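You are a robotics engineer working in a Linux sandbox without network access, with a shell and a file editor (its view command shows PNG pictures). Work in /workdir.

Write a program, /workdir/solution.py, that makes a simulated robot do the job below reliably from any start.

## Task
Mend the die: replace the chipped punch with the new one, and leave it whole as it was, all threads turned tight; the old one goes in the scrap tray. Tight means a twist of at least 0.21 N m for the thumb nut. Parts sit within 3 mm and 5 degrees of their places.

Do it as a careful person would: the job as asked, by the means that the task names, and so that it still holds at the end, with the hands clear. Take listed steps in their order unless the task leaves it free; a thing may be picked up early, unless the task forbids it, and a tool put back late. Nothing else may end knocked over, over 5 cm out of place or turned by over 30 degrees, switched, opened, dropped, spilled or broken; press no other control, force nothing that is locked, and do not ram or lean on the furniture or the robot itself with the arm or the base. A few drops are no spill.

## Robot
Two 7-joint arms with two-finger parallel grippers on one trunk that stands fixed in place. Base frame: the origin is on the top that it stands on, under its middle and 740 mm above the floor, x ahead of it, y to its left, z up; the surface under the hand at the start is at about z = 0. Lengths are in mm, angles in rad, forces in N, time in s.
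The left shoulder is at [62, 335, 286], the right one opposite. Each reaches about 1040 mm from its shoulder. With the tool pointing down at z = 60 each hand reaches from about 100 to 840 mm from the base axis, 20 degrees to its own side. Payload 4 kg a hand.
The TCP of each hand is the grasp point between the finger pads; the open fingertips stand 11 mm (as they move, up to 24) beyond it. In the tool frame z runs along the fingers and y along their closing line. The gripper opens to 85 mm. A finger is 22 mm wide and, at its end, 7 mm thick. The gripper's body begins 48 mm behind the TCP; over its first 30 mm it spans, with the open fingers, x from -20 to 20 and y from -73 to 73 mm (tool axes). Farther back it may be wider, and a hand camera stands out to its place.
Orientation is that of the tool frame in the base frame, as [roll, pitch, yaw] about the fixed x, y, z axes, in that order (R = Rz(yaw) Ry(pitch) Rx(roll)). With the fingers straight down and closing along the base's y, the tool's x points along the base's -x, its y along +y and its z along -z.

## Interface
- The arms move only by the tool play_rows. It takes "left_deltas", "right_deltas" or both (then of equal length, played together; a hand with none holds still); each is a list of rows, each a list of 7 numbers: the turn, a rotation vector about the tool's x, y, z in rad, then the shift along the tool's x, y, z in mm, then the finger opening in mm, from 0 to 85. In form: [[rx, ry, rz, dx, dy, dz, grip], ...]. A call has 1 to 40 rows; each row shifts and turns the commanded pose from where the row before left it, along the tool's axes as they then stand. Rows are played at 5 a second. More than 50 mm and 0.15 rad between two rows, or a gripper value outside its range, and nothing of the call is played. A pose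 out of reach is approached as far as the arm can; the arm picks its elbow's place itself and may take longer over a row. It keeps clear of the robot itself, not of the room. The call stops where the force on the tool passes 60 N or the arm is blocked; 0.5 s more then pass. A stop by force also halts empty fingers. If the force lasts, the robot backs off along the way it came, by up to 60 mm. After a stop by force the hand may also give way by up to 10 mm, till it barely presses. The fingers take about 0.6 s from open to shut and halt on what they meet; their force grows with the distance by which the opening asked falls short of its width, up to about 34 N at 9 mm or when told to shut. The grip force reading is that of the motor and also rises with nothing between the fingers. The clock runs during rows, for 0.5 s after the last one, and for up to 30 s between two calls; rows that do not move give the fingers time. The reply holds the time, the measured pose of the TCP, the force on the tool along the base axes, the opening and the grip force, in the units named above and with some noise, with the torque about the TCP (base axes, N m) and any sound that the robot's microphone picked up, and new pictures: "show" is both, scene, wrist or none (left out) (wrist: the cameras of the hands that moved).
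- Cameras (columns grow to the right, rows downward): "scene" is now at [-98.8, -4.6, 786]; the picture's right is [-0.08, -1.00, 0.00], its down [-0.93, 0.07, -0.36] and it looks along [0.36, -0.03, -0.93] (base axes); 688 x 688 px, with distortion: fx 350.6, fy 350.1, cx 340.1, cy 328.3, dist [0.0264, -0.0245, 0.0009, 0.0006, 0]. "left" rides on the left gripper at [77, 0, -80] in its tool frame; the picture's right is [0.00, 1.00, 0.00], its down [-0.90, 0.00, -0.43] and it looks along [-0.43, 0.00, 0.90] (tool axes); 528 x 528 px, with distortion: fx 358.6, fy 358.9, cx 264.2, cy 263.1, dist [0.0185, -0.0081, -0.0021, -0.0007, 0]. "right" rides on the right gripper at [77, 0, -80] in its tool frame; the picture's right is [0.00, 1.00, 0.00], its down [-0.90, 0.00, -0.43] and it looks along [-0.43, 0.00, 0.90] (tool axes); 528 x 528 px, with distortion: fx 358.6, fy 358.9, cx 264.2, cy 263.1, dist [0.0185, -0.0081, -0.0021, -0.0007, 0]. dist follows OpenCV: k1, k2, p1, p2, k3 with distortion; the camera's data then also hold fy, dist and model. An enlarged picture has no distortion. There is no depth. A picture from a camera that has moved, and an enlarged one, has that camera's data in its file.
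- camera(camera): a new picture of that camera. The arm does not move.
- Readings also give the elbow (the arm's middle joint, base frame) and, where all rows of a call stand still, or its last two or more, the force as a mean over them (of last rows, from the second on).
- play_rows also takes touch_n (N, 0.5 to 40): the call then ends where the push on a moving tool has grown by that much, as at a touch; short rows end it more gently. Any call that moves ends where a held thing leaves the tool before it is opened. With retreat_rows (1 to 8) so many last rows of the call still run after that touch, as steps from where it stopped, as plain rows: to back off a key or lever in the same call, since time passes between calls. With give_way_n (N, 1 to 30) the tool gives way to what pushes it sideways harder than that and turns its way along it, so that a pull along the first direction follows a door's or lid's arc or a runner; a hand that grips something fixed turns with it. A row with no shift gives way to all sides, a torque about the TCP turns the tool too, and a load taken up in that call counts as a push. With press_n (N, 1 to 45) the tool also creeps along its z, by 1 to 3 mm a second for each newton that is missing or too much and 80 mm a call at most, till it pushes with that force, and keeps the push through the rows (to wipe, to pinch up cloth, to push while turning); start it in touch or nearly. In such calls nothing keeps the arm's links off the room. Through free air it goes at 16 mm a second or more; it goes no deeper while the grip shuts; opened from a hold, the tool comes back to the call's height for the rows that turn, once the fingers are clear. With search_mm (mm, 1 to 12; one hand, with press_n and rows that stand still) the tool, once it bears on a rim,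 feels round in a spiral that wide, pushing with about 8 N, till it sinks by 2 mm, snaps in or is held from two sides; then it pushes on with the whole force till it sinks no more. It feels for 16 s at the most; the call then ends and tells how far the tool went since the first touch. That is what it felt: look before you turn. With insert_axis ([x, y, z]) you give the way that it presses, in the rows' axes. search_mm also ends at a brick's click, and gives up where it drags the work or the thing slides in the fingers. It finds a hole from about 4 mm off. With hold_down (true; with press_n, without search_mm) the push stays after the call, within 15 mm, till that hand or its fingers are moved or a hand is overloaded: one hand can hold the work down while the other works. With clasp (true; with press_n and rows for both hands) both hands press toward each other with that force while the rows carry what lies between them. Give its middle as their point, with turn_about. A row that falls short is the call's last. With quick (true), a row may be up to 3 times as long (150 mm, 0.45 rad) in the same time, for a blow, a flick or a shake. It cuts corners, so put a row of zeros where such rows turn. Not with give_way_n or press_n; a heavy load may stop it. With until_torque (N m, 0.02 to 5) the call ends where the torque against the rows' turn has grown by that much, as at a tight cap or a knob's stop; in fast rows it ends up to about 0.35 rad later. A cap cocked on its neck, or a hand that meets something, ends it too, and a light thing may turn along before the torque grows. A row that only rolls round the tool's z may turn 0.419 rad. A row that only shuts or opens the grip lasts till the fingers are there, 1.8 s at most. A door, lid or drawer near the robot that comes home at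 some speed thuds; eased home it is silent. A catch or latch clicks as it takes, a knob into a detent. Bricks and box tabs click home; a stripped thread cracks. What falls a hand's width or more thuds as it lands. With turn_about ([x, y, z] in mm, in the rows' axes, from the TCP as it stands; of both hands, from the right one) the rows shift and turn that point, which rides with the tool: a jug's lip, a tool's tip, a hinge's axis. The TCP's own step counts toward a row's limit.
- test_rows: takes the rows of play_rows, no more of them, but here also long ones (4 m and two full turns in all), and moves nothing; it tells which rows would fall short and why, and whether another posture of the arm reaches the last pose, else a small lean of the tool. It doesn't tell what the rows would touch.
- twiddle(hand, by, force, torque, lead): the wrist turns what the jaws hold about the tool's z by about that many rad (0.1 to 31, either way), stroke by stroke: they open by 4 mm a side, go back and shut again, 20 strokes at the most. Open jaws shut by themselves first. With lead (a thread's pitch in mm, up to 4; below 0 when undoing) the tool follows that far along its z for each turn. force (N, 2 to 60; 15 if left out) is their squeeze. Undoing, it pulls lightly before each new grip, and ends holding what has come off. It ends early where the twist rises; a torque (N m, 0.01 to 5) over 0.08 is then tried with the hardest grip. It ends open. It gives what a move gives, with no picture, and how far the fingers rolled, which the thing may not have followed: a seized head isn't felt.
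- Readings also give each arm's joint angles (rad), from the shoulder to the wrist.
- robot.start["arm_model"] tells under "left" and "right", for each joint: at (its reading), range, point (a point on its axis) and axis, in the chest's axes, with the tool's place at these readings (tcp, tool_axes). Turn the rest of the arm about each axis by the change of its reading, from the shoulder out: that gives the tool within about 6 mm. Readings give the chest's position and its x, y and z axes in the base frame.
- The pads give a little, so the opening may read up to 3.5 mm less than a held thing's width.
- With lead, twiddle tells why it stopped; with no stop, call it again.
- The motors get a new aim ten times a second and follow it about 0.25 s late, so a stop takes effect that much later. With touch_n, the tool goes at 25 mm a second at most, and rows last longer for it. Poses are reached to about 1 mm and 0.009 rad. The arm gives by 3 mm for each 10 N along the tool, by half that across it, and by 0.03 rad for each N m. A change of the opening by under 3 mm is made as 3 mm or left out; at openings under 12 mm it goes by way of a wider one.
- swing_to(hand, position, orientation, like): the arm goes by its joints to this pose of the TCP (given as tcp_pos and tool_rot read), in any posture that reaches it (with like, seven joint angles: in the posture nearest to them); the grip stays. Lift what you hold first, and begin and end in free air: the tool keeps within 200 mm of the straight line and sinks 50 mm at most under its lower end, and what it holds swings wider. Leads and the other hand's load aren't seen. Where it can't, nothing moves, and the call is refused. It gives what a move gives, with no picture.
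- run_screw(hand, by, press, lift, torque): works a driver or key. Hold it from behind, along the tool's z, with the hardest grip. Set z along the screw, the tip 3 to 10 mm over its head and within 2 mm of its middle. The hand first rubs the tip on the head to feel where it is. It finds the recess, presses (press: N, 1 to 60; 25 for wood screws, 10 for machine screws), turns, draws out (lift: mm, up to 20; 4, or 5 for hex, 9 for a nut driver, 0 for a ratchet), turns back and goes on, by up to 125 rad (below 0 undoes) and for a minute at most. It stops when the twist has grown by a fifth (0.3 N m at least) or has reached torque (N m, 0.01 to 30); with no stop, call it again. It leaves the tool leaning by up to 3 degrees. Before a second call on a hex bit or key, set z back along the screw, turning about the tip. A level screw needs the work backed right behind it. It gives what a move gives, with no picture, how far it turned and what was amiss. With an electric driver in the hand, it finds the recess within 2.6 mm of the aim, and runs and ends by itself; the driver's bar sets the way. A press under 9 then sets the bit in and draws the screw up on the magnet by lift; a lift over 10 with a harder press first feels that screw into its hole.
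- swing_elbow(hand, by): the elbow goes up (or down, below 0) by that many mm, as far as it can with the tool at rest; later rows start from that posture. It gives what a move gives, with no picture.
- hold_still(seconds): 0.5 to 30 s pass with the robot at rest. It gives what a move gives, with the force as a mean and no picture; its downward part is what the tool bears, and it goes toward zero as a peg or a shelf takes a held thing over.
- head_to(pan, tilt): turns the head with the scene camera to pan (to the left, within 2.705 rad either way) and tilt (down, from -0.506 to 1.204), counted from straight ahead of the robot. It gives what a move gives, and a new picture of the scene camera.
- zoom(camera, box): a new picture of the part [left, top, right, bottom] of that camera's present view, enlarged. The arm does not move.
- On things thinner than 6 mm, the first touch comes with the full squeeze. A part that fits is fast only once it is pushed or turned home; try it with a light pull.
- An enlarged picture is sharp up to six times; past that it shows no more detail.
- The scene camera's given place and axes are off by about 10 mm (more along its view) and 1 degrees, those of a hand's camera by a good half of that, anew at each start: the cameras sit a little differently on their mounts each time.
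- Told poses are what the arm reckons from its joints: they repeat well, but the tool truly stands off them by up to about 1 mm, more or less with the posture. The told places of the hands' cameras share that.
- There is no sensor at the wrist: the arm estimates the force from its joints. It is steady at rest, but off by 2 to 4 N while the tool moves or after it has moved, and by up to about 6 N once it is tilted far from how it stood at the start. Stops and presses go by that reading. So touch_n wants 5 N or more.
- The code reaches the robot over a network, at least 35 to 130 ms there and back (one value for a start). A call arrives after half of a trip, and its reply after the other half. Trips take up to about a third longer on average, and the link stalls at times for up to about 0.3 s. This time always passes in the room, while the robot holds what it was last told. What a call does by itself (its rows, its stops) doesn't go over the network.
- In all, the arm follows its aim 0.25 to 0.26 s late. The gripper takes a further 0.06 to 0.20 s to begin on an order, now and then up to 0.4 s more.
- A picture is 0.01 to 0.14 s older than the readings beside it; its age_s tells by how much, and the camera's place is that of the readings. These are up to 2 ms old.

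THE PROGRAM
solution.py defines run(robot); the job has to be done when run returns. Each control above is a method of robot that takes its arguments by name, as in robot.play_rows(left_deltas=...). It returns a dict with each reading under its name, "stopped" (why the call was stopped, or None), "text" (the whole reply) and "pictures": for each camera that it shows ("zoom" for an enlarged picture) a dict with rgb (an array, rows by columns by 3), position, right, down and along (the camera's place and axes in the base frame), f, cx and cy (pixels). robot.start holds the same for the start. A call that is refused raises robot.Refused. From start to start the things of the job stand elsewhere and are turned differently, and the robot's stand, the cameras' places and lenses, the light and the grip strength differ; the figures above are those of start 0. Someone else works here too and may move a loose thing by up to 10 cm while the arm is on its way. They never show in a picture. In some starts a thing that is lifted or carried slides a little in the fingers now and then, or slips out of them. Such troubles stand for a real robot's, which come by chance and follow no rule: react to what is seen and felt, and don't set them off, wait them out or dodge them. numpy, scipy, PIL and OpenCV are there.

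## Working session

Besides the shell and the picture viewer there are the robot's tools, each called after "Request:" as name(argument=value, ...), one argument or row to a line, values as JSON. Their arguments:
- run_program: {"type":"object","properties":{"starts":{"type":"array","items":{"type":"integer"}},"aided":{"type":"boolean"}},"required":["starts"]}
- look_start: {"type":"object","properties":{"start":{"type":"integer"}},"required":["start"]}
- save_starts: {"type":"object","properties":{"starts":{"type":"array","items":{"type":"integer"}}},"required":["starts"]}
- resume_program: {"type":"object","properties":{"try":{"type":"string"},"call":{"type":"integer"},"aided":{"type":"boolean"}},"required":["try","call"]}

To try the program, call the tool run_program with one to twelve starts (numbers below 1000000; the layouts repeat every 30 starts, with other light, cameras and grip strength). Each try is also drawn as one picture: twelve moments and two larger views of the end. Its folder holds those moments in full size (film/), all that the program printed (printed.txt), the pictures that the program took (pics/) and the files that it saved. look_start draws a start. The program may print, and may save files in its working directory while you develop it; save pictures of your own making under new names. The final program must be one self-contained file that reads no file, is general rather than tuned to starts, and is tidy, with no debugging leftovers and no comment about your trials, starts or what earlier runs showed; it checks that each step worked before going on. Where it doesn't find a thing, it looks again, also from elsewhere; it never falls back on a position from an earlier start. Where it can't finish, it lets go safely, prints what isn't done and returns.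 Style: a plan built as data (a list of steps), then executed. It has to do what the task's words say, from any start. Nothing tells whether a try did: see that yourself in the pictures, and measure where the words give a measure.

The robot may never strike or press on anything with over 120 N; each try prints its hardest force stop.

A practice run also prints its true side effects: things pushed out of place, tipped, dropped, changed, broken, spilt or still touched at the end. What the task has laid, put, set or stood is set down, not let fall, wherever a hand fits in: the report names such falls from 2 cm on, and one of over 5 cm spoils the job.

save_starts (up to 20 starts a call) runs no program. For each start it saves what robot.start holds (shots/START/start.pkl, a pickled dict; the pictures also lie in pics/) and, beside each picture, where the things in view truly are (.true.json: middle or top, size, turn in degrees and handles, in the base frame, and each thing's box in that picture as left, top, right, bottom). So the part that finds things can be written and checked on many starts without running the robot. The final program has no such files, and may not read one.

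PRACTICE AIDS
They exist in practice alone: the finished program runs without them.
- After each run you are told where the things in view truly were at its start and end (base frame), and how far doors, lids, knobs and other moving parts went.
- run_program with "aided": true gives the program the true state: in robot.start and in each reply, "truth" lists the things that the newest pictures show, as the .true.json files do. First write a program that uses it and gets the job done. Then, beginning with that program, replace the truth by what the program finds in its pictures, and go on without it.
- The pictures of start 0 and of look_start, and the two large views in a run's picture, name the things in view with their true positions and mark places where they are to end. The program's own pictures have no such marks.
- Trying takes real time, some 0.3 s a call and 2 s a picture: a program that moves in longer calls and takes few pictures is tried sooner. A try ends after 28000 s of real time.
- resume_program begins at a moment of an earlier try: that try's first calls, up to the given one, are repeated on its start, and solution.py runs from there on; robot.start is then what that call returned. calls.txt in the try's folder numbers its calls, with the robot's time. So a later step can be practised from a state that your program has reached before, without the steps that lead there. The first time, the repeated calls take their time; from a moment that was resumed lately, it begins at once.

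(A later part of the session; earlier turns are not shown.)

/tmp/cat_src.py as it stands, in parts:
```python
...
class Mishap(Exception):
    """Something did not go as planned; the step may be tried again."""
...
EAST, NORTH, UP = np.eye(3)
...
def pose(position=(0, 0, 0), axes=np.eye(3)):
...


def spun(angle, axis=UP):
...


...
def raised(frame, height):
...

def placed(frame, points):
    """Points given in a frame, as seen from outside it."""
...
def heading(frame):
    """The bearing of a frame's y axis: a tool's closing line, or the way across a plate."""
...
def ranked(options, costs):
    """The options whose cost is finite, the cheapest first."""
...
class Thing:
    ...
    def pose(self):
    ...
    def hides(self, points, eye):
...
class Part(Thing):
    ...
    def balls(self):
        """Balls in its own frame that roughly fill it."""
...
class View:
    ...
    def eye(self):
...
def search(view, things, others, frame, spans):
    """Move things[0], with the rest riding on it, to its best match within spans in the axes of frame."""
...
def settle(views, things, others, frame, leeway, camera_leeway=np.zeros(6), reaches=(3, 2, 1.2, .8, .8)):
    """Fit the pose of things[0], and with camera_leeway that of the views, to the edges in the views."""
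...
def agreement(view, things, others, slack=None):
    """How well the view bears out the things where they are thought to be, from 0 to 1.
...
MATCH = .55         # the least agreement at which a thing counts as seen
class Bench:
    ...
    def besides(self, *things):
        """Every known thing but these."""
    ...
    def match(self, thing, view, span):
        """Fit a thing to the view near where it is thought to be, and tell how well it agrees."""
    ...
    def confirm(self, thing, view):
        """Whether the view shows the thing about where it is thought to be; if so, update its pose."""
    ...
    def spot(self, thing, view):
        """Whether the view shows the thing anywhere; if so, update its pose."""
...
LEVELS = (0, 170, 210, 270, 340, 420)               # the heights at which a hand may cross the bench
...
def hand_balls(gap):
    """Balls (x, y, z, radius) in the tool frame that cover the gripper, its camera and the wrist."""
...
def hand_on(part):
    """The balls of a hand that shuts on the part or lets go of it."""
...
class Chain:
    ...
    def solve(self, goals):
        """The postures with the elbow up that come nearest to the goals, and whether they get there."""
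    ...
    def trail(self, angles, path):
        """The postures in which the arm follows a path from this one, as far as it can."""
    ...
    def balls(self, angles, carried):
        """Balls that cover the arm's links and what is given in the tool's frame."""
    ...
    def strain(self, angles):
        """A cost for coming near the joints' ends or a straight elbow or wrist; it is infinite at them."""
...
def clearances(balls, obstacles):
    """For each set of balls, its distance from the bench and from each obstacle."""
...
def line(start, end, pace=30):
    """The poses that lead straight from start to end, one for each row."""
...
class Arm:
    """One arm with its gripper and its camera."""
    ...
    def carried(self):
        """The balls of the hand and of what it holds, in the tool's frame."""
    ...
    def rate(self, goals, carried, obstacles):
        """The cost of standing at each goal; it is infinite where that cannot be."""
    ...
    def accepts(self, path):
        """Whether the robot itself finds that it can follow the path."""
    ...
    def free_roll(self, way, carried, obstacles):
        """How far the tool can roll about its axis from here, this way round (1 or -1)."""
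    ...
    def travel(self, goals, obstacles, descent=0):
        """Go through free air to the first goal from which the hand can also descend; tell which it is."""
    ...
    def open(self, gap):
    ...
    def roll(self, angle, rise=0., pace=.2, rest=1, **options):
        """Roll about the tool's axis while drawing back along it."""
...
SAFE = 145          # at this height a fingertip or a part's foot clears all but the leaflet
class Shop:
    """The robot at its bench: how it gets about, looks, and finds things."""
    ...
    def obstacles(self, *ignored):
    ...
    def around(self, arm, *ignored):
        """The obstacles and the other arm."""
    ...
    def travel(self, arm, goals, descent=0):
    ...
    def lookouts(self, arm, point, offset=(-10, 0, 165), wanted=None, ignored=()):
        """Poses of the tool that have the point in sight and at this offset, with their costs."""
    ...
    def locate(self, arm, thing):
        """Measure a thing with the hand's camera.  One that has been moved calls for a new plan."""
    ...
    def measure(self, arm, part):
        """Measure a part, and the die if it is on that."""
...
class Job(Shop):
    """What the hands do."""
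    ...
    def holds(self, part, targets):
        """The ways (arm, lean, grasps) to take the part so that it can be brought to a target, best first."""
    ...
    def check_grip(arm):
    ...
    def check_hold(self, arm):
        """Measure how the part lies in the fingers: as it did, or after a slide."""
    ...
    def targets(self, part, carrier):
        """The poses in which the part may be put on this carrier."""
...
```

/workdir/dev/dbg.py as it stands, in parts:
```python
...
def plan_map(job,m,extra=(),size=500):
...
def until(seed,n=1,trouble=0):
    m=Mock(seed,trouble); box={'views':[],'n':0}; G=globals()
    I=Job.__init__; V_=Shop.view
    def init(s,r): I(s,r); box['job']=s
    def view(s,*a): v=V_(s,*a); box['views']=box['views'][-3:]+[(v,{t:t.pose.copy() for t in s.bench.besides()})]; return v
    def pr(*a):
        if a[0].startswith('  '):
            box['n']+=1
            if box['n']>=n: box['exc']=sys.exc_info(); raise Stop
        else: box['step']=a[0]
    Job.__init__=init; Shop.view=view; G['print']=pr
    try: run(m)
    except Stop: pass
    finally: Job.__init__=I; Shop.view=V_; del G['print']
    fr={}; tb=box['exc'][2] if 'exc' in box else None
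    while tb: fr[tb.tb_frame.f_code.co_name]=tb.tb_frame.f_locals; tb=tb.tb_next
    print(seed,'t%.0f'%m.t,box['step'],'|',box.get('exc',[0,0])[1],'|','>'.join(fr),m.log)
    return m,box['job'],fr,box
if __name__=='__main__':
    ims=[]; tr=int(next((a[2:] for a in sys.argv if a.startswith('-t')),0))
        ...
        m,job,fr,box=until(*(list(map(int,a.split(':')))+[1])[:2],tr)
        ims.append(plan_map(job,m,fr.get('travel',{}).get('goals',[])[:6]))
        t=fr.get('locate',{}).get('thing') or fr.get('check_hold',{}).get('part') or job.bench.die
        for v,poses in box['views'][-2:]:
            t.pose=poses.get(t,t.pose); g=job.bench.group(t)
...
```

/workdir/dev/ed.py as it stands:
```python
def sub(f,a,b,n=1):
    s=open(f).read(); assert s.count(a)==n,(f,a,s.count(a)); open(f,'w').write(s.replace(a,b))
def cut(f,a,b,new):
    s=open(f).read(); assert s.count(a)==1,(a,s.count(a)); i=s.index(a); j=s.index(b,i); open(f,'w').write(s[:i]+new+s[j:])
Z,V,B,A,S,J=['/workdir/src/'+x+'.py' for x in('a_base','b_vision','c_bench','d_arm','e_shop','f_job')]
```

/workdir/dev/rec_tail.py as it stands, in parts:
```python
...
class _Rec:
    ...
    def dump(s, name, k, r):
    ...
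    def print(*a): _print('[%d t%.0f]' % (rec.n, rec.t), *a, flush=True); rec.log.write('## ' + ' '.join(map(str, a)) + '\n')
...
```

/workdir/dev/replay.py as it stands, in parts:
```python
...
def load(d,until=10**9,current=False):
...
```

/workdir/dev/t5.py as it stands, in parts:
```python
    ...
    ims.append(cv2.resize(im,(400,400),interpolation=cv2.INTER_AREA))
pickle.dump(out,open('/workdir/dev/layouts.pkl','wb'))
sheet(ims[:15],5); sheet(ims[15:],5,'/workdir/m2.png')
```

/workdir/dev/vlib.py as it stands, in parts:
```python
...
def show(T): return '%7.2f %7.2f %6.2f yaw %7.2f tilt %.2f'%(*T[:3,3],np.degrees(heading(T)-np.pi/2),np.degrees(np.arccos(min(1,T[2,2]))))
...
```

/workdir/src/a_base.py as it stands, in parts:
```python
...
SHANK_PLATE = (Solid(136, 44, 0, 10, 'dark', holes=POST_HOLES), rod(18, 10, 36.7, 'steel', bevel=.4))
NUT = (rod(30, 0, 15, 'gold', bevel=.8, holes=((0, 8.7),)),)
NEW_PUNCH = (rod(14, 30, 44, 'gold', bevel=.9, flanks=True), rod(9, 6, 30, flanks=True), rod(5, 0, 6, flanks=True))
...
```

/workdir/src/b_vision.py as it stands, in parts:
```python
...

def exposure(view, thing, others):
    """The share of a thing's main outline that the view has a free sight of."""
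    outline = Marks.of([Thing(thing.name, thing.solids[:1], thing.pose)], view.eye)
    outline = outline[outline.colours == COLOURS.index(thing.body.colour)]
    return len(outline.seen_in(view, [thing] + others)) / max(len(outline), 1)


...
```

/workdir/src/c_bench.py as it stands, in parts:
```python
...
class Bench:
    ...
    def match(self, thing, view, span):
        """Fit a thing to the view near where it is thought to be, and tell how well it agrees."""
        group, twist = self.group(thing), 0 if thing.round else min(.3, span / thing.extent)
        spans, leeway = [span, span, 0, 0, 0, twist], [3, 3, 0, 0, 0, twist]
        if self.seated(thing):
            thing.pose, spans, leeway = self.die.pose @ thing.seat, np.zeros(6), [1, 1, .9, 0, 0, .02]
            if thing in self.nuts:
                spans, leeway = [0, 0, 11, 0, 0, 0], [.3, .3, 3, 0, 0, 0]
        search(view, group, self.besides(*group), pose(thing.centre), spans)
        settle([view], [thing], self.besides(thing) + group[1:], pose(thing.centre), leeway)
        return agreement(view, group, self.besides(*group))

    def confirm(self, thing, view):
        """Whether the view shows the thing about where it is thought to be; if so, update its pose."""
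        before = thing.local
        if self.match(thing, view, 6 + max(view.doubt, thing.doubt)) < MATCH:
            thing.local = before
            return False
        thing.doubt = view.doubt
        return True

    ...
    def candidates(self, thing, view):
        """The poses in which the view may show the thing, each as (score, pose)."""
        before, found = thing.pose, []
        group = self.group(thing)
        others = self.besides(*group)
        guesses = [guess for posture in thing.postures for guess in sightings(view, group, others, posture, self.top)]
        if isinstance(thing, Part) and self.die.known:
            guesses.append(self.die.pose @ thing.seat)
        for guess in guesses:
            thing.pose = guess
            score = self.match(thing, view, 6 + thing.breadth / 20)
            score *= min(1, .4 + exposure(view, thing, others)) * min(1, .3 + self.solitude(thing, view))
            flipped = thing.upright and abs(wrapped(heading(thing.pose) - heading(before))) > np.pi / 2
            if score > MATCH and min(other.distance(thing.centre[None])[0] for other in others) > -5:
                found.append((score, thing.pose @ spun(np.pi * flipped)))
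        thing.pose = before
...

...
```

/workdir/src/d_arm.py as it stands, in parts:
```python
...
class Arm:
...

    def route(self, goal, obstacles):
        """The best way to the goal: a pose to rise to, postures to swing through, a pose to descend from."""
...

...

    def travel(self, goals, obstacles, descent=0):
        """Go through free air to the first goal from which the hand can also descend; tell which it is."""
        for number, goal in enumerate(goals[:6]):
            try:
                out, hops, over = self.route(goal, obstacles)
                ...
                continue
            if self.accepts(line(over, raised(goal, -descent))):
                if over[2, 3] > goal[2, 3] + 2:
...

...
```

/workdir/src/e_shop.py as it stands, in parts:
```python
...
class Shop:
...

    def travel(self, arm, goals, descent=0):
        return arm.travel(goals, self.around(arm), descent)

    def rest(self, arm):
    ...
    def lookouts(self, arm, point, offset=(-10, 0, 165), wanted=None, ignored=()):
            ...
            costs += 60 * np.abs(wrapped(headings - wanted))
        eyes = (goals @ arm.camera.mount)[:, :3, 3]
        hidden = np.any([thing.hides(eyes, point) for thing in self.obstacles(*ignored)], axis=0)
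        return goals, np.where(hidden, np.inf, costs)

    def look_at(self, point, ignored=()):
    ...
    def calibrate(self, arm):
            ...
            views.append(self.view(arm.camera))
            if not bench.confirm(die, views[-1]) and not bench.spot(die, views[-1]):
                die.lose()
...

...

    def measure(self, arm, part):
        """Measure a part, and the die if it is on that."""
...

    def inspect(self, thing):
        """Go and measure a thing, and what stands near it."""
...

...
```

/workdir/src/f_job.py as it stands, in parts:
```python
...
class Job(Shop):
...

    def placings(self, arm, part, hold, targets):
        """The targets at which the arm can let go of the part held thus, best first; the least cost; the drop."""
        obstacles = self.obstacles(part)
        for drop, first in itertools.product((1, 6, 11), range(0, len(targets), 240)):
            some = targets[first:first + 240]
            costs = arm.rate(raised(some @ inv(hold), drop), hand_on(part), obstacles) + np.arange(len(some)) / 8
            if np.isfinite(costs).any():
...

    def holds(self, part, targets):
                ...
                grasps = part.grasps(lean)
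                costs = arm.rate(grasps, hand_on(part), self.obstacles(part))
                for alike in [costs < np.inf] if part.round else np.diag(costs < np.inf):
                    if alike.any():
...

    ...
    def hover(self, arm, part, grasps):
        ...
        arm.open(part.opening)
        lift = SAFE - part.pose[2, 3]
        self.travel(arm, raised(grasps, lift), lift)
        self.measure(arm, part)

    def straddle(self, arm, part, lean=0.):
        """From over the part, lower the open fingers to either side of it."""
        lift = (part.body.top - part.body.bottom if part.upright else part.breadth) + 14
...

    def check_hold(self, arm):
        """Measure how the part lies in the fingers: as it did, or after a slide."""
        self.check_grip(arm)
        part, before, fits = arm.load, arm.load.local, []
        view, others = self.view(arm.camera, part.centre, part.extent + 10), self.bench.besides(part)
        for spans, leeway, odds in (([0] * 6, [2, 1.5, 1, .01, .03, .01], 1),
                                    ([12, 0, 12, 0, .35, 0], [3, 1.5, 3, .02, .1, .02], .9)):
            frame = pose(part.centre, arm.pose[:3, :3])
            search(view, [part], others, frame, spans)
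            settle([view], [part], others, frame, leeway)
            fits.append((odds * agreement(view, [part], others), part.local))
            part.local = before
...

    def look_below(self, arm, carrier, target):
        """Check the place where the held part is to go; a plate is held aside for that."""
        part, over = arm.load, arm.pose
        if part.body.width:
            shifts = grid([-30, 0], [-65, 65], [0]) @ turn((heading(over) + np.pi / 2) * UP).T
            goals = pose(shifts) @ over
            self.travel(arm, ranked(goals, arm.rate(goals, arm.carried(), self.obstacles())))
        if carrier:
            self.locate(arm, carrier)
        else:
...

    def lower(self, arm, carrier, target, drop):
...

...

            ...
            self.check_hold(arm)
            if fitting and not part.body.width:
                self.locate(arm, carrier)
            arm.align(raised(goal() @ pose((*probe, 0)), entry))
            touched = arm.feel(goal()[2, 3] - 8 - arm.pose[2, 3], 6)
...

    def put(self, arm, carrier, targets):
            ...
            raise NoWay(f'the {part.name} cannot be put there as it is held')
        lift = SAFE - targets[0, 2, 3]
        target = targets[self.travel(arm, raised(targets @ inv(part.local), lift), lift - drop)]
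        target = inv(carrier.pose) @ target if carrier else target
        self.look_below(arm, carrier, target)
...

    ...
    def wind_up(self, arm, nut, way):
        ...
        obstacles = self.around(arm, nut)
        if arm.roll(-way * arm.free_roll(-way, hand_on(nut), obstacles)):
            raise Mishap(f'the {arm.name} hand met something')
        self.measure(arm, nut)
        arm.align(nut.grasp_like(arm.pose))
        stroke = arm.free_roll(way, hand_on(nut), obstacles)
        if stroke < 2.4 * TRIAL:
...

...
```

```bash
cd /workdir; export OMP_NUM_THREADS=1 OPENBLAS_NUM_THREADS=1
python3 - <<'E'
exec(open('/workdir/dev/ed.py').read())
sub(Z,"'gold', bevel=.8, holes","'gold', bevel=.9, holes")
sub(V,'''def exposure(view''','''def fit(view, things, others, spans, leeway, axes=np.eye(3)):
    """Fit things[0] to the view, both from where it is and after a search; tell how well the better agrees."""
    thing, before, fits = things[0], things[0].local, []
    for odds in (1, .9):
        thing.local = before
        if odds < 1:
            search(view, things, others, pose(thing.centre, axes), spans)
        settle([view], [thing], things[1:] + others, pose(thing.centre, axes), leeway)
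        score = agreement(view, things, others)
        fits.append((odds * score, score, thing.local))
    _, score, thing.local = max(fits, key=lambda each: each[0])
    return score


def exposure(view''')
cut(B,"            thing.pose, spans, leeway = self.die.pose @ thing.seat","    def confirm",'''            thing.pose, spans, leeway = self.die.pose @ thing.seat, np.zeros(6), [1.5, 1.5, .9, 0, 0, .02]
            if thing in self.nuts:
                spans, leeway = [0, 0, 11, 0, 0, 0], [1, 1, 3, 0, 0, 0]
        return fit(view, group, self.besides(*group), spans, leeway)

''')
cut(J,'    def check_hold(self, arm):','    def look_below','''    def check_hold(self, arm):
        """Measure how the part lies in the fingers, where it may have slid."""
        self.check_grip(arm)
        part, before = arm.load, arm.load.local
        view = self.view(arm.camera, part.centre, part.extent + 10)
        spans, leeway = [12, 0, 12, 0, .35, 0], [2, 1.5, 1.5, .01, .05, .01]
        if fit(view, [part], self.bench.besides(part), spans, leeway, arm.pose[:3, :3]) < .7 * MATCH:
            part.local = before
            raise Mishap(f'it is not clear how the {part.name} lies in the fingers')

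''')
cut(S,'    def measure(self, arm, part):','    def inspect','')
sub(J,'''        self.travel(arm, raised(grasps, lift), lift)
        self.measure(arm, part)
''','''        self.travel(arm, raised(grasps, lift), lift)
        if part.carrier is self.bench.die:
            self.locate(arm, part.carrier)
        self.locate(arm, part)
''')
s=open(J).read(); open(J,'w').write(s.replace('self.measure(','self.locate('))
sub(J,'''            if fitting and not part.body.width:
                self.locate(arm, carrier)
''','')
cut(J,"        if part.body.width:\n            shifts","        if carrier:",'''        if part.body.width:
            point = (carrier.pose @ target if carrier else target)[:3, 3]
            offsets = [(0, side, over[2, 3] - point[2]) for side in (-70, 70)]
            goals, costs = zip(*(self.lookouts(arm, point, offset, heading(over), self.bench.things) for offset in offsets))
            self.travel(arm, ranked(np.concatenate(goals), np.concatenate(costs)))
''')
sub(S,"if not bench.confirm(die, views[-1]) and not bench.spot(die, views[-1]):","if bench.match(die, views[-1], 30) < MATCH / 2 and not bench.spot(die, views[-1]):")
sub('/workdir/dev/t5.py',"pickle.dump(out,open('/workdir/dev/layouts.pkl','wb'))\n","")
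E
(python3 dev/t5.py > /tmp/t5.txt &  python3 dev/dbg.py 13 19 21 18 20 11; wait); cat /tmp/t5.txt
```

```text
13 t1132 The die is mended. | 0 |  []
19 t139 unscrew the first nut | there is no room to turn the first nut | perform>take_off>unscrew>wind_up []
21 t1142 The die is mended. | 0 |  []
18 t1180 The die is mended. | 0 |  []
20 t614 put in the new punch | neither hand gets at the new punch | perform>put_on>bring>take []
11 t521 put in the new punch | the new punch is not where it was | perform>put_on>bring>take>straddle>locate []
 0 5.8s top 1105  666 at  287  -39  179 walls 1 |   -3    1 ag 0.84   | none               |   -6   12 ag 0.98   |  217 -245 ag 1.00 ?
 1 3.7s top 1146  675 at  325 -195 -134 walls 1 |   10   -6 ag 0.96   |  -15  -17 ag 0.69   |   17   -3 ag 1.00   |  427 -375 ag 1.00 ?
 2 4.7s top 1118  671 at  -28 -111 -180 walls 1 |   10   -4 ag 0.93   | none               |    2   -8 ag 1.00   |   25  100 ag 1.00 ?
 3 4.5s top 1131  672 at  245 -110 -135 walls 1 |    6    4 ag 0.85   |  -17  -13 ag 0.71   |    2    5 ag 0.86   |  346 -297 ag 1.00 ?
 4 4.3s top 1152  687 at  285  146 -179 walls 1 |   -3    2 ag 0.91   |  -28   -2 ag 0.67   |   -3   -8 ag 0.68   |  227  -63 ag 0.81 ?
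 5 5.7s top 1111  670 at  281  133 -180 walls 1 |  -13  -11 ag 0.94   | none               |   -7   -6 ag 1.00   |  217  -66 ag 1.00 ?
 6 4.5s top 1145  685 at  298 -142  180 walls 1 |    7    5 ag 0.94   |  -15    4 ag 0.65   |    8    4 ag 0.96   |  235 -355 ag 1.00 ?
 7 3.5s top 1149  669 at  317 -207 -135 walls 1 |    2  -16 ag 0.95   |  -11  -25 ag 0.65   | none               |  416 -387 ag 1.00 ?
 8 4.3s top 1095  683 at  306  -44  179 walls 1 |   14   10 ag 0.93   |   -9   11 ag 0.72   |   12   16 ag 1.00   |  235 -241 ag 1.00 ?
 9 4.2s top 1117  672 at  320 -200 -135 walls 1 |   -0   -5 ag 0.94   |  -14  -21 ag 0.61   |    0   -7 ag 1.00   |  410 -378 ag 1.00 ?
10 3.2s top 1071  675 at  330 -203 -135 walls 1 |   -0    2 ag 0.87   |  -22  -14 ag 0.72   | none               |  410 -369 ag 0.98 ?
11 4.2s top 1163  689 at  -15   -7 -179 walls 1 |   24   -0 ag 0.97   | -147  -72 ag 0.72 ? |   22    4 ag 0.60   |   39  211 ag 0.96 ?
12 3.5s top 1140  680 at  291 -186 -135 walls 1 |  -15   -1 ag 0.93   |  -39  -19 ag 0.67   |  -11    3 ag 1.00   |  398 -370 ag 1.00 ?
13 4.0s top 1135  680 at  -20 -118  180 walls 1 |   14   -8 ag 0.93   | -188 -142 ag 0.57 ? |   10  -12 ag 1.00   |   31   97 ag 1.00 ?
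14 4.3s top 1155  690 at  -55  -88  180 walls 1 |  -12    2 ag 0.95   | -193  -12 ag 0.81 ? |  -12    5 ag 0.98   |    6  115 ag 0.78 ?
15 4.1s top 1103  665 at  293 -183 -135 walls 1 |  -17   -3 ag 0.79   |  -34  -21 ag 0.72   |  -18   12 ag 0.97   |  394 -367 ag 1.00 ?
16 3.9s top 1142  675 at  320 -193 -135 walls 1 |    8   -5 ag 0.96   |  -13  -25 ag 0.77   |   11   -5 ag 1.00   |  421 -376 ag 1.00 ?
17 3.1s top 1141  671 at  307 -206 -135 walls 1 |   -3  -18 ag 0.92   |  -21  -43 ag 0.68   | none               |  409 -390 ag 1.00 ?
18 3.8s top 1145  683 at  -56 -108  180 walls 1 |  -13   -8 ag 0.89   | -196  -86 ag 0.83 ? |  -14   -7 ag 0.92   |    6  103 ag 1.00 ?
19 4.0s top 1137  672 at  304 -193 -134 walls 1 |   -8   -8 ag 0.94   |  -15  -27 ag 0.67   |   -8   -7 ag 1.00   |  403 -378 ag 1.00 ?
20 3.5s top 1097  682 at  272 -129 -134 walls 1 |   11    2 ag 0.94   |  -11  -13 ag 0.67   |   13    2 ag 1.00   |  355 -300 ag 1.00 ?
21 4.0s top 1125  670 at  -25  -98  180 walls 1 |   13    2 ag 0.94   | -205  -57 ag 0.67 ? |   10   -1 ag 1.00   |   32  109 ag 1.00 ?
22 4.3s top 1151  681 at  255 -198 -136 walls 1 |   11  -10 ag 0.95   |   -2  -28 ag 0.61   |    7   -1 ag 0.80   |  352 -385 ag 1.00 ?
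23 4.3s top 1159  680 at  -45 -123  179 walls 0 |  -11  -19 ag 0.97   | none               |  -10  -17 ag 0.87   |   11   95 ag 0.96 ?
24 2.5s top 1103  682 at  311 -184 -135 walls 1 |   -7    3 ag 0.90   |  -19   -7 ag 0.89   | none               |  401 -367 ag 1.00 ?
25 4.2s top 1115  665 at  -42  -88  180 walls 1 |   -2   13 ag 0.94   | none               |   -5    7 ag 0.97   |   18  116 ag 1.00 ?
26 4.7s top 1117  665 at  288 -183 -135 walls 1 |  -18   -0 ag 0.87   |  -39  -14 ag 0.77   | none               |  389 -369 ag 1.00 ?
27 3.0s top 1122  670 at  305 -187 -136 walls 1 |   -4   -2 ag 0.89   |  -19  -29 ag 0.68   | none               |  402 -373 ag 1.00 ?
28 3.2s top 1160  684 at  257 -185 -134 walls 1 |   12    1 ag 0.91   |   -2   -8 ag 0.61   |    5   11 ag 0.96   |  357 -370 ag 0.97 ?
29 3.2s top 1107  656 at  311 -192 -135 walls 1 |    0   -4 ag 0.95   |  -12  -30 ag 0.56   |   -1   -1 ag 1.00   |  408 -371 ag 1.00 ?
```

```bash
cd /workdir; export OMP_NUM_THREADS=1 OPENBLAS_NUM_THREADS=1
python3 - <<'E'
exec(open('/workdir/dev/ed.py').read())
sub(B,"            if score > MATCH and min(other","            least = MATCH / 2 if thing is self.leaflet else MATCH       # its edges merge with the wall\n            if score > least and min(other")
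E
(python3 dev/t5.py > /tmp/t5.txt &  OUT=/workdir/m3.png python3 dev/dbg.py 19 20 11; wait); cut -c1-3,68-90 /tmp/t5.txt | paste - - -
```

```text
19 t139 unscrew the first nut | there is no room to turn the first nut | perform>take_off>unscrew>wind_up []
20 t614 put in the new punch | neither hand gets at the new punch | perform>put_on>bring>take []
11 t521 put in the new punch | the new punch is not where it was | perform>put_on>bring>take>straddle>locate []
 0    |  -33   11 ag 0.53 	 1    |  -15  -17 ag 0.69 	 2    | -168  -82 ag 0.61 
 3    |  -17  -13 ag 0.71 	 4    |  -28   -2 ag 0.67 	 5    |  -39  -20 ag 0.51 
 6    |  -15    4 ag 0.65 	 7    |  -11  -25 ag 0.65 	 8    |   -9   11 ag 0.72 
 9    |  -14  -21 ag 0.61 	10    |  -22  -14 ag 0.72 	11    | -147  -72 ag 0.72 
12    |  -39  -19 ag 0.67 	13    | -188 -142 ag 0.57 	14    | -193  -12 ag 0.81 
15    |  -34  -21 ag 0.72 	16    |  -13  -25 ag 0.77 	17    |  -21  -43 ag 0.68 
18    | -196  -86 ag 0.83 	19    |  -15  -27 ag 0.67 	20    |  -11  -13 ag 0.67 
21    | -205  -57 ag 0.67 	22    |   -2  -28 ag 0.61 	23    |   45   13 ag 0.29 
24    |  -19   -7 ag 0.89 	25    | -188 -144 ag 0.38 	26    |  -39  -14 ag 0.77 
27    |  -19  -29 ag 0.68 	28    |   -2   -8 ag 0.61 	29    |  -12  -30 ag 0.56 
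```

View /workdir/m3.png

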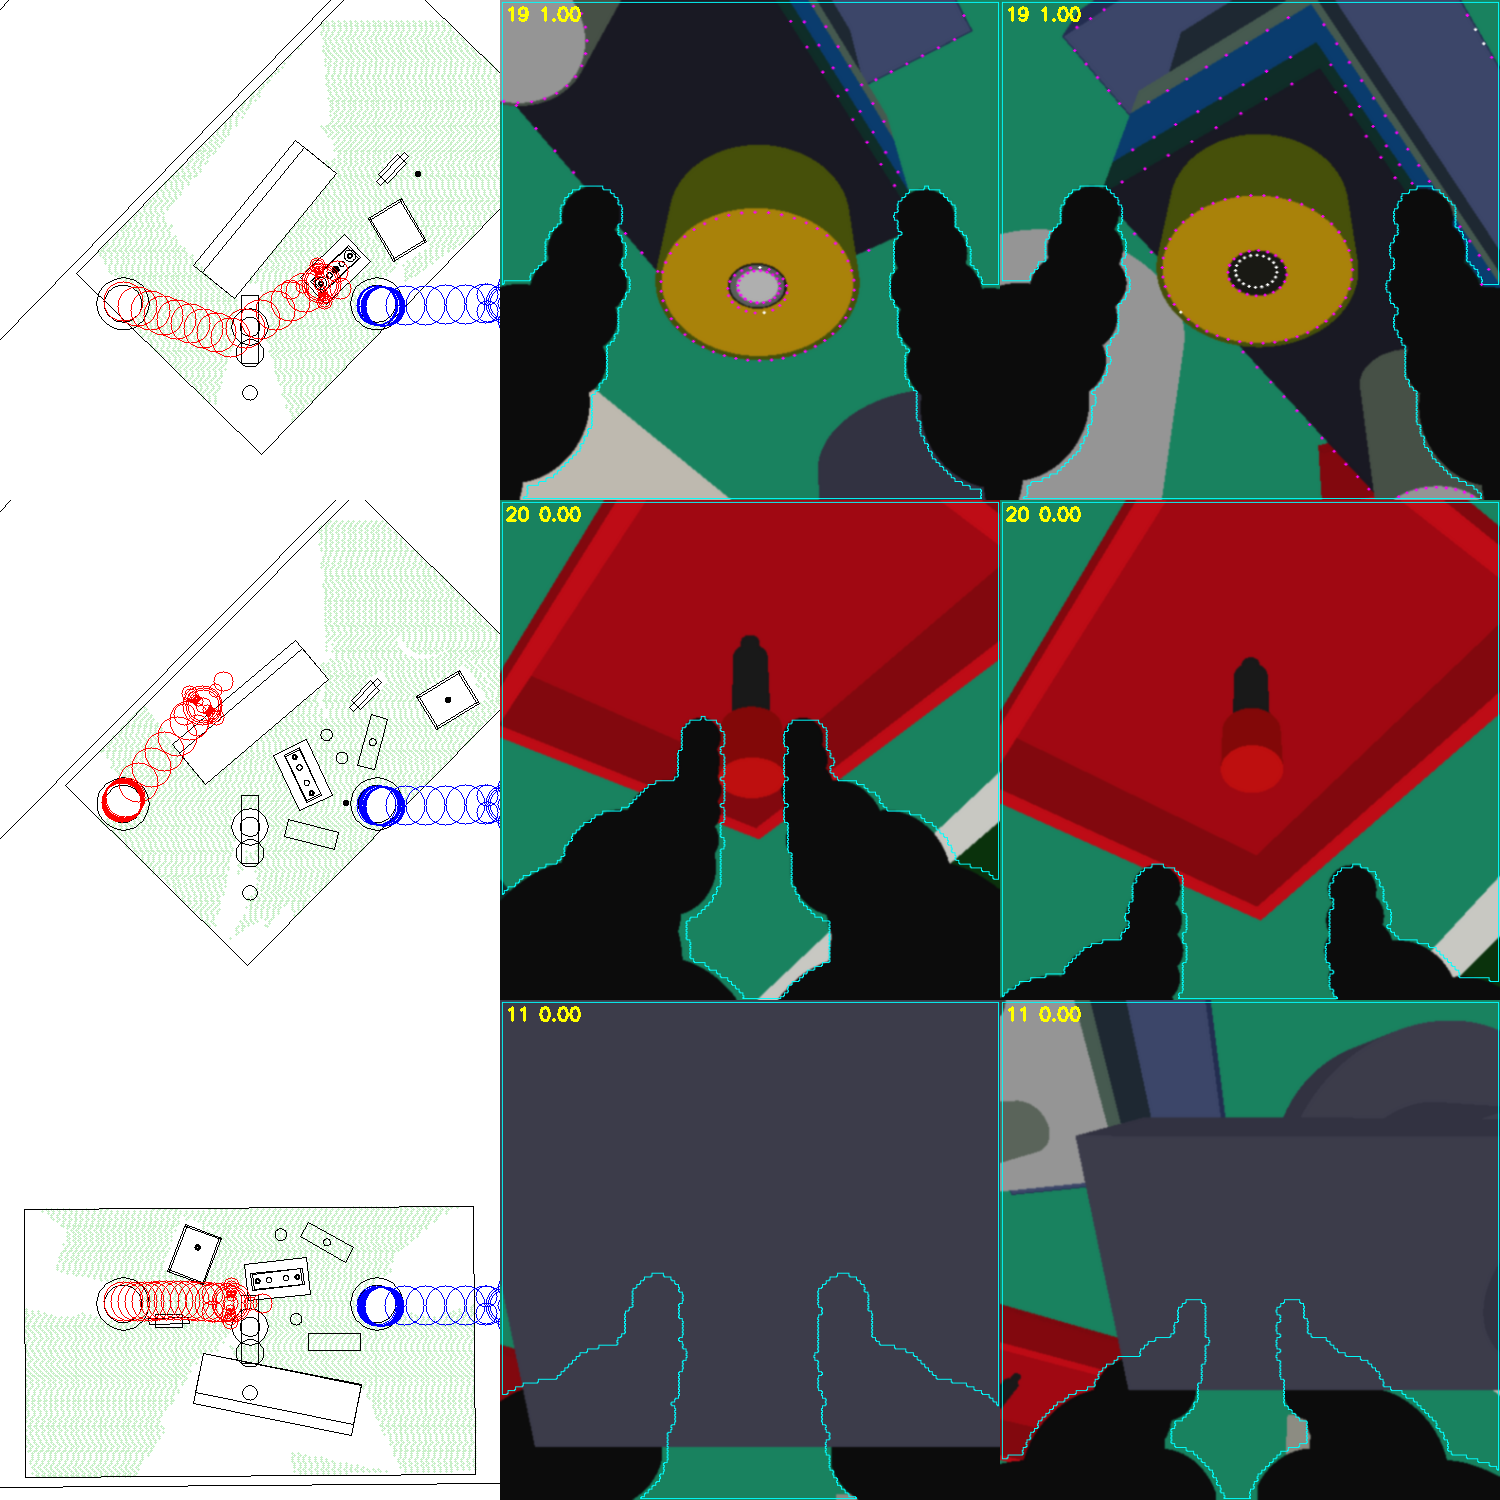

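```bash
cd /workdir; export OMP_NUM_THREADS=1 OPENBLAS_NUM_THREADS=1
cat > /tmp/h.py <<'E'
__name__='y'; exec(open('/workdir/dev/dbg.py').read())
if sys.argv[1]=='19':
    F=Arm.free_roll
    def fr_(s,way,carried,obs):
        r=F(s,way,carried,obs); path=s.pose@spun(way*np.arange(1,66)/10); q=s.chain.trail(s.angles,path); k=min(int(r*10+.5),len(q)-1)
        g=clearances(s.chain.balls(q[k],carried),obs); sys.stdout.write('roll %d %.1f q %s next %s %s %.1f\n'%(way,r,s.angles,q[k],(['bench']+[t.name for t in obs])[g.argmin()],g.min())); return r
    Arm.free_roll=fr_
    m,job,fr,box=until(19)
else:
    m,job,fr,box=until(20); p=job.bench.new_punch; print(show(p.pose))
    H=job.holds(p,job.targets(p,job.bench.die)); print([(a.name,l,len(g)) for a,l,g in H])
    for a,l,G in H[:2]:
        obs=job.around(a); names=['bench']+[t.name for t in obs]
        for g in G[:6]:
            for z in(0,145):
                q,ok=a.chain.solve(raised(g,z)); c=clearances(a.chain.balls(q,hand_balls(27)),obs); print(a.name,'%.2f'%heading(g),z,ok,q,names[c.argmin()],'%.1f'%c.min())
    print([(a.name,a.angles,a.resting,a.pose[:3,3]) for a in job.arms])
E
python3 /tmp/h.py 19 & python3 /tmp/h.py 20 > /tmp/o2; wait; cat /tmp/o2
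```

```text
roll 1 0.3 q [ 1.47  0.67  0.    1.52 -0.    0.95 -0.42] next [ 1.4   0.68 -0.1   1.52  0.08  0.95 -0.08] column -2.8
roll -1 3.3 q [ 1.42  0.68 -0.08  1.52  0.06  0.95 -0.17] next [ 1.93  0.78  0.81  1.54 -0.61  1.09 -3.03] shank plate 1.5
roll 1 3.3 q [ 1.92  0.77  0.78  1.54 -0.59  1.08 -2.94] next [ 1.4   0.68 -0.1   1.51  0.08  0.96 -0.08] column -3.3
roll -1 3.3 q [ 1.42  0.67 -0.07  1.52  0.06  0.95 -0.17] next [ 1.93  0.78  0.81  1.54 -0.61  1.09 -3.03] shank plate 2.1
roll 1 3.3 q [ 1.92  0.77  0.79  1.54 -0.59  1.08 -2.94] next [ 1.41  0.67 -0.1   1.52  0.07  0.96 -0.08] column -3.5
roll -1 3.3 q [ 1.42  0.67 -0.07  1.51  0.05  0.96 -0.16] next [ 1.93  0.78  0.81  1.54 -0.61  1.09 -3.03] shank plate 2.8
roll 1 3.3 q [ 1.92  0.77  0.79  1.54 -0.59  1.09 -2.94] next [ 1.41  0.67 -0.09  1.51  0.07  0.96 -0.08] column -3.9
roll -1 3.3 q [ 1.43  0.67 -0.07  1.51  0.05  0.96 -0.16] next [ 1.93  0.78  0.82  1.53 -0.61  1.1  -3.03] shank plate 4.8
roll 1 0.2 q [ 1.92  0.77  0.79  1.53 -0.59  1.09 -2.94] next [ 1.88  0.75  0.72  1.53 -0.54  1.07 -2.69] column -0.3
roll -1 0.2 q [ 1.9   0.76  0.74  1.54 -0.56  1.07 -2.77] next [ 1.93  0.78  0.82  1.54 -0.61  1.1  -3.03] shank plate 4.2
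19 t139 unscrew the first nut | there is no room to turn the first nut | perform>take_off>unscrew>wind_up []
20 t614 put in the new punch | neither hand gets at the new punch | perform>put_on>bring>take []
  62.31 -249.87  -0.00 yaw    0.00 tilt 0.00
[('left', np.float64(-0.5235987755982988), 1), ('left', np.float64(-0.7853981633974483), 1), ('left', np.float64(0.7853981633974483), 1), ('right', np.float64(-0.7853981633974483), 3)]
left -0.79 0 True [ 1.08  0.83 -0.38  1.73 -0.47  0.38 -1.68] die 0.7
left -0.79 145 True [ 1.17  0.56 -0.23  1.61 -0.47  0.75 -1.83] column -4.2
left -1.31 0 True [ 0.98  1.05 -0.34  1.39 -0.61  0.95 -1.02] column 1.8
left -1.31 145 True [ 1.02  0.81 -0.27  1.32 -0.64  1.19 -1.19] column -12.8
[('left', array([ 0.69,  0.04,  0.01,  1.6 , -0.  ,  1.5 ,  0.02]), False, array([315.6, 122.2, 375.9])), ('right', array([-1.58,  0.05, -0.01,  1.58,  0.  ,  1.5 ,  0.01]), True, array([  59.4, -665.5,  375.9]))]
```

```bash
cd /workdir; export OMP_NUM_THREADS=1 OPENBLAS_NUM_THREADS=1
python3 - <<'E'
exec(open('/workdir/dev/ed.py').read())
sub(A,'''    def travel(self, goals, obstacles, descent=0):
        """Go through free air to the first goal from which the hand can also descend; tell which it is."""
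        for number, goal in enumerate(goals[:6]):
''','''    def travel(self, goals, obstacles, ends):
        """Go through free air to the first goal from which the hand can go on to its end; tell which it is."""
        for number, (goal, end) in enumerate(zip(goals[:6], ends)):
''')
sub(A,"if self.accepts(line(over, raised(goal, -descent))):","if self.accepts(np.concatenate([line(over, goal), line(goal, end)])):")
sub(S,'''    def travel(self, arm, goals, descent=0):
        return arm.travel(goals, self.around(arm), descent)
''','''    def travel(self, arm, goals):
        arm.travel(goals, self.around(arm), goals)

    def get_over(self, arm, ends, height):
        """Bring the hand this high over one of these poses or, where there is no room, behind it; tell which."""
        try:
            return arm.travel(raised(ends, height), self.around(arm), ends)
        except NoWay:
            return arm.travel(raised(ends, min(height, 60)) @ pose(-30 * UP), self.around(arm), ends)
''')
sub(S,'''        eyes = (goals @ arm.camera.mount)[:, :3, 3]
        hidden = np.any([thing.hides(eyes, point) for thing in self.obstacles(*ignored)], axis=0)
        return goals, np.where(hidden, np.inf, costs)
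''','''        return goals, np.where(arm.blind(goals, point, self.obstacles(*ignored)), np.inf, costs)
''')
sub(A,'''    def route(self, goal''','''    def blind(self, goals, points, obstacles):
        """For each goal, whether something would stand between the hand's camera and the point."""
        eyes = (goals @ self.camera.mount)[:, :3, 3]
        return np.any([thing.hides(eyes, points) for thing in obstacles], axis=0)

    def route(self, goal''')
sub(J,'''    def placings(self''','''    def rate_holds(self, arm, part, tools, hold):
        """The cost of holding the part thus at each of these poses, from over which it has to be in sight."""
        costs = arm.rate(tools, hand_on(part), self.obstacles(part))
        tops = placed(tools @ hold, part.body.top * UP[None])[:, 0] + 3 * UP
        for height in (40, 100):
            costs[arm.blind(raised(tools, height), tops, self.obstacles(part, part.carrier, self.bench.die))] = np.inf
        return costs

    def placings(self''')
sub(J,'''        obstacles = self.obstacles(part)
        for drop''','''        for drop''')
sub(J,"costs = arm.rate(raised(some @ inv(hold), drop), hand_on(part), obstacles) + np","costs = self.rate_holds(arm, part, raised(some @ inv(hold), drop), hold) + np")
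sub(J,'''                costs = arm.rate(grasps, hand_on(part), self.obstacles(part))
''','''                costs = self.rate_holds(arm, part, grasps, inv(grasps) @ part.pose)
''')
sub(J,'''        lift = SAFE - part.pose[2, 3]
        self.travel(arm, raised(grasps, lift), lift)
''','''        self.get_over(arm, grasps, SAFE - part.pose[2, 3])
''')
sub(J,'''        lift = SAFE - targets[0, 2, 3]
        target = targets[self.travel(arm, raised(targets @ inv(part.local), lift), lift - drop)]
''','''        target = targets[self.get_over(arm, raised(targets @ inv(part.local), drop), SAFE - targets[0, 2, 3])]
''')
sub(J,'''        if arm.roll(-way * arm.free_roll(-way, hand_on(nut), obstacles)):
''','''        back = arm.free_roll(-way, hand_on(nut), obstacles)
        if arm.roll(-way * back):
''')
sub(J,"stroke = arm.free_roll(way, hand_on(nut), obstacles)","stroke = max(back, arm.free_roll(way, hand_on(nut), obstacles))")
E
cat > dev/all.sh <<'E'
#!/bin/bash
# usage: all.sh OUT flags seeds...
export OMP_NUM_THREADS=1 OPENBLAS_NUM_THREADS=1; cd /workdir; out=$1; fl=$2; shift 2
printf '%s\n' "$@" | xargs -P2 -I{} python3 dev/mock.py {} $fl > $out 2>&1
E
chmod +x dev/all.sh; dev/all.sh /tmp/a.txt -t0 20 11 19 2 14 23 25 26 3 17; cut -c1-480 /tmp/a.txt
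```

```text
11 BAD ['shank plate', 'backing plate'] t 617 real 56 {'zoom': 85, 'swing': 66, 'test': 55, 'play': 178} [] ['neither hand gets at the backing plate', 'neither hand gets at the backing plate', 'neither hand gets at the backing plate', 'neither hand gets at the backing plate', 'neither hand gets at the backing plate']
20 ok [] t 1179 real 71 {'zoom': 147, 'swing': 85, 'test': 122, 'play': 420} [] ['neither hand gets at the second nut']
19 BAD ['shank plate', 'first nut'] t 1170 real 87 {'zoom': 187, 'swing': 92, 'test': 136, 'play': 463} [] ['there is no room to turn the first nut', 'the left arm finds no way there', 'the chipped punch cannot be put there as it is held', 'the chipped punch cannot be put there as it is held', 'the left arm finds no way there']
2 ok [] t 2115 real 104 {'zoom': 265, 'swing': 136, 'test': 318, 'play': 1123} [(1798, 'touch column'), (1800, 'HIT left column -1')] ['the left arm finds no way there', 'the left arm finds no way there', 'the left arm finds no way there', 'the left arm finds no way there', 'the left arm finds no way there']
14 BAD ['new punch', 'old'] t 174 real 69 {'zoom': 29, 'swing': 47, 'test': 17, 'play': 20} [] ['the new punch is nowhere to be seen', 'the right arm finds no way there', 'the right arm finds no way there', 'the right arm finds no way there', 'the right arm finds no way there']
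25 BAD ['shank plate', 'backing plate'] t 556 real 47 {'zoom': 87, 'swing': 44, 'test': 70, 'play': 208} [] ['the left arm finds no way there', 'the left arm finds no way there', 'the left arm finds no way there', 'the left arm finds no way there', 'the left arm finds no way there']
23 ok [] t 1752 real 85 {'zoom': 217, 'swing': 101, 'test': 262, 'play': 925} [] []
3 ok [] t 1102 real 70 {'zoom': 138, 'swing': 86, 'test': 101, 'play': 349} [] ['the scrap tray has moved']
26 BAD ['shank plate', 'backing plate'] t 1155 real 98 {'zoom': 184, 'swing': 92, 'test': 157, 'play': 506} [] ['the left arm finds no way there', 'the left arm finds no way there', 'the left arm finds no way there', 'the left arm finds no way there', 'the left arm finds no way there']
17 ok [] t 1132 real 73 {'zoom': 144, 'swing': 88, 'test': 117, 'play': 403} [] []
```

```bash
cd /workdir; export OMP_NUM_THREADS=1 OPENBLAS_NUM_THREADS=1
python3 - <<'E'
exec(open('/workdir/dev/ed.py').read())
sub('/workdir/dev/dbg.py',"if __name__=='__main__':",'''def why(arm,goals,obs,ends=None,n=2):
    c=arm.chain; start=arm.pose; car=arm.carried(); least=arm.leeway(car,obs); names=['bench']+[t.name for t in obs]
    print(' ',arm.name,'q',arm.angles,'at',start[:3,3],'ngoals',len(goals),'load',arm.load and arm.load.name)
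    for goal in goals[:n]:
        print('  goal',goal[:3,3],'lean %.2f'%np.arccos(-goal[2,2].clip(-1,1)),'q',c.solve(goal)[0]); out_=[]
        for level in sorted({max(l,min(start[2,3],goal[2,3])) for l in LEVELS}):
            out,over=(raised(e,max(level-e[2,3],0)) for e in(start,goal)); up,down=line(start,out,20),np.concatenate([[over],line(over,goal,20)])
            rise,fall=c.trail(arm.angles,up),c.trail(c.solve(over)[0],down)
            if len(rise)<len(up) or len(fall)<len(down): out_.append('%d short'%level); continue
            hops=c.hops(rise[-1],fall[0],0); r=[]
            for nm,P in(('rise',rise),('swing',np.vstack(np.linspace(hops[:-1],hops[1:],16,axis=1))),('fall',fall)):
                g=clearances(c.balls(P,car),obs)-least
                if np.isinf(c.strain(P)).any(): r.append(nm+':strain')
                if g.min()<=0: r.append('%s:%s%.0f'%(nm,names[g.min(0).argmin()],g.min()))
            out_.append('%d %s'%(level,','.join(r) or 'OK'))
        print('    ',' | '.join(out_))
if __name__=='__main__':''')
sub('/workdir/dev/dbg.py',"        ims.append(plan_map(job,m,fr.get('travel',{}).get('goals',[])[:6]))","""        T=box.get('noway')
        ims.append(plan_map(job,m,T[1][:6] if T else []))
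        if T and m.t-T[3]<1: why(*T[:3])""")
sub('/workdir/dev/dbg.py',"    Job.__init__=init; Shop.view=view;","""    T_=Arm.travel
    def travel(s,g,o,e):
        try: return T_(s,g,o,e)
        except NoWay: box['noway']=(s,g,o,m.t); raise
    Arm.travel=travel; Job.__init__=init; Shop.view=view;""")
sub('/workdir/dev/dbg.py',"finally: Job.__init__=I;","finally: Arm.travel=T_; Job.__init__=I;")
sub('/workdir/dev/dbg.py',"for v,poses in box['views'][-2:]:","for v,poses in box['views'][-2:]*('-p' in sys.argv):")
E
(python3 dev/dbg.py 11 19:2 2 14:2 > /tmp/o1 & OUT=/workdir/m2.png python3 dev/dbg.py 25 26 20 19 > /tmp/o2; wait); cat /tmp/o1 /tmp/o2; python3 -c "
import cv2,numpy as np
a,b=cv2.imread('m.png'),cv2.imread('m2.png'); f=lambda x:np.hstack([x[:500],x[500:,:500]]); cv2.imwrite('m.png',np.vstack([f(a),f(b)]))"
```

```text
11 t609 put back the backing plate | neither hand gets at the backing plate | perform>put_on>bring>take []
  left q [-1.57  0.05  0.    1.58 -0.    1.5  -0.  ] at [ 61.3 665.2 375.8] ngoals 1 load None
  goal [ -40.06 -219.41  114.3 ] lean 0.00 q [ 1.75  0.76  0.01  1.36 -0.    1.02 -0.18]
     114 swing:column-39 | 170 swing:column-65 | 210 swing:column-63 | 270 swing:link-55 | 340 swing:link-52 | 420 swing:link-49
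19 t716 put the chipped punch in the scrap tray | the left arm finds no way there | perform>scrap>bring>put>get_over>travel []
  left q [ 1.41  0.74  0.01  1.33 -0.01  1.07 -0.36] at [ 149.3 -222.5  138. ] ngoals 1 load chipped punch
  goal [ 269.19 -373.31  151.02] lean 0.00 q [ 1.28  1.46  0.05 -0.28 -0.05  1.97  0.51]
     138 short | 170 short | 210 short | 270 short | 340 short | 420 short
2 t908 screw the first nut on tight | the left arm finds no way there | perform>put_on>bring>put>get_over>travel []
  left q [ 1.38  0.8   0.    1.57 -0.    0.76 -0.33] at [ 160.1 -180.2   41.4] ngoals 4 load first nut
  goal [  41.38 -201.6   201.57] lean 0.00 q [ 1.61  0.61  0.01  1.35 -0.    1.18  0.89]
     41 swing:column-37,fall:column-3 | 170 swing:column-41,fall:column-3 | 210 swing:column-41,fall:column-3 | 270 swing:link-28,fall:column-3 | 340 swing:link-25,fall:column-3 | 420 swing:link-21,fall:column-3
  goal [  41.67 -201.94  201.57] lean 0.00 q [ 1.6   0.61  0.    1.35 -0.    1.18 -1.2 ]
     41 swing:column-7,fall:column-2 | 170 swing:column-3,fall:column-2 | 210 swing:column-3,fall:column-2 | 270 swing:column-3,fall:column-2 | 340 fall:column-2 | 420 fall:column-2
14 t174 find the new punch | the right arm finds no way there | perform>find>searches>rest_both>rest>travel []
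  right q [ 2.56  0.41  0.18  1.78  0.3   1.08 -2.02] at [-171.3    0.3  198.4] ngoals 34 load None
  goal [  60.7 -665.3  375.9] lean 0.00 q [-1.58  0.05 -0.01  1.59  0.    1.5   0.  ]
     198 swing:pole-70 | 210 swing:pole-72 | 270 swing:pole-72 | 340 swing:pole-61 | 420 rise:pole-15,swing:pole-54
  goal [  60.7 -595.3  375.9] lean 0.00 q [-1.59 -0.11 -0.01  1.74 -0.    1.51  0.  ]
     198 swing:pole-76 | 210 swing:pole-74 | 270 swing:pole-67 | 340 swing:pole-57 | 420 rise:pole-15,swing:pole-54
25 t540 lift off the backing plate | the left arm finds no way there | perform>take_off>bring>put>get_over>travel []
  left q [ 1.33  0.63 -0.    1.5   0.    1.01  0.6 ] at [ 181.1 -169.   150.9] ngoals 1 load backing plate
  goal [ 199.87 -380.1   115.25] lean 0.00 q [ 1.38  1.32  0.03  0.14 -0.03  1.68 -0.85]
     115 swing:strain,swing:column-5,fall:strain,fall:column-5 | 170 short | 210 short | 270 short | 340 short | 420 short
26 t767 put the chipped punch in the scrap tray | the left arm finds no way there | perform>scrap>bring>put>get_over>travel []
  left q [ 1.27  0.94 -0.04  0.93 -0.15  1.46  2.39] at [ 166.3 -246.2  140.1] ngoals 1 load chipped punch
  goal [ 261.23 -437.19  152.14] lean 0.26 q [ 1.29  1.27  0.01  0.16 -0.06  1.45  0.19]
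     140 swing:strain,swing:column-25,fall:strain | 170 short | 210 short | 270 short | 340 short | 420 short
20 t982 screw the second nut on tight | neither hand gets at the second nut | perform>put_on>bring>take []
  left q [ 1.47  0.62 -0.06  1.62  0.04  0.9  -0.06] at [  88.  -160.6  123.4] ngoals 20 load None
  goal [ 239.41 -199.34  115.4 ] lean 0.00 q [ 1.24  0.76  0.01  1.36 -0.01  1.02  0.07]
     115 swing:first nut-12 | 170 rise:column-2,swing:column-2 | 210 rise:column-2,swing:column-2 | 270 rise:column-2 | 340 rise:column-2 | 420 rise:column-2
  goal [ 239.41 -199.34  115.4 ] lean 0.00 q [ 1.24  0.76  0.01  1.36 -0.    1.02 -0.19]
     115 swing:first nut-11 | 170 rise:column-2,swing:column-2 | 210 rise:column-2,swing:column-2 | 270 rise:column-2 | 340 rise:column-2 | 420 rise:column-2
19 t139 unscrew the first nut | there is no room to turn the first nut | perform>take_off>unscrew>wind_up []
```

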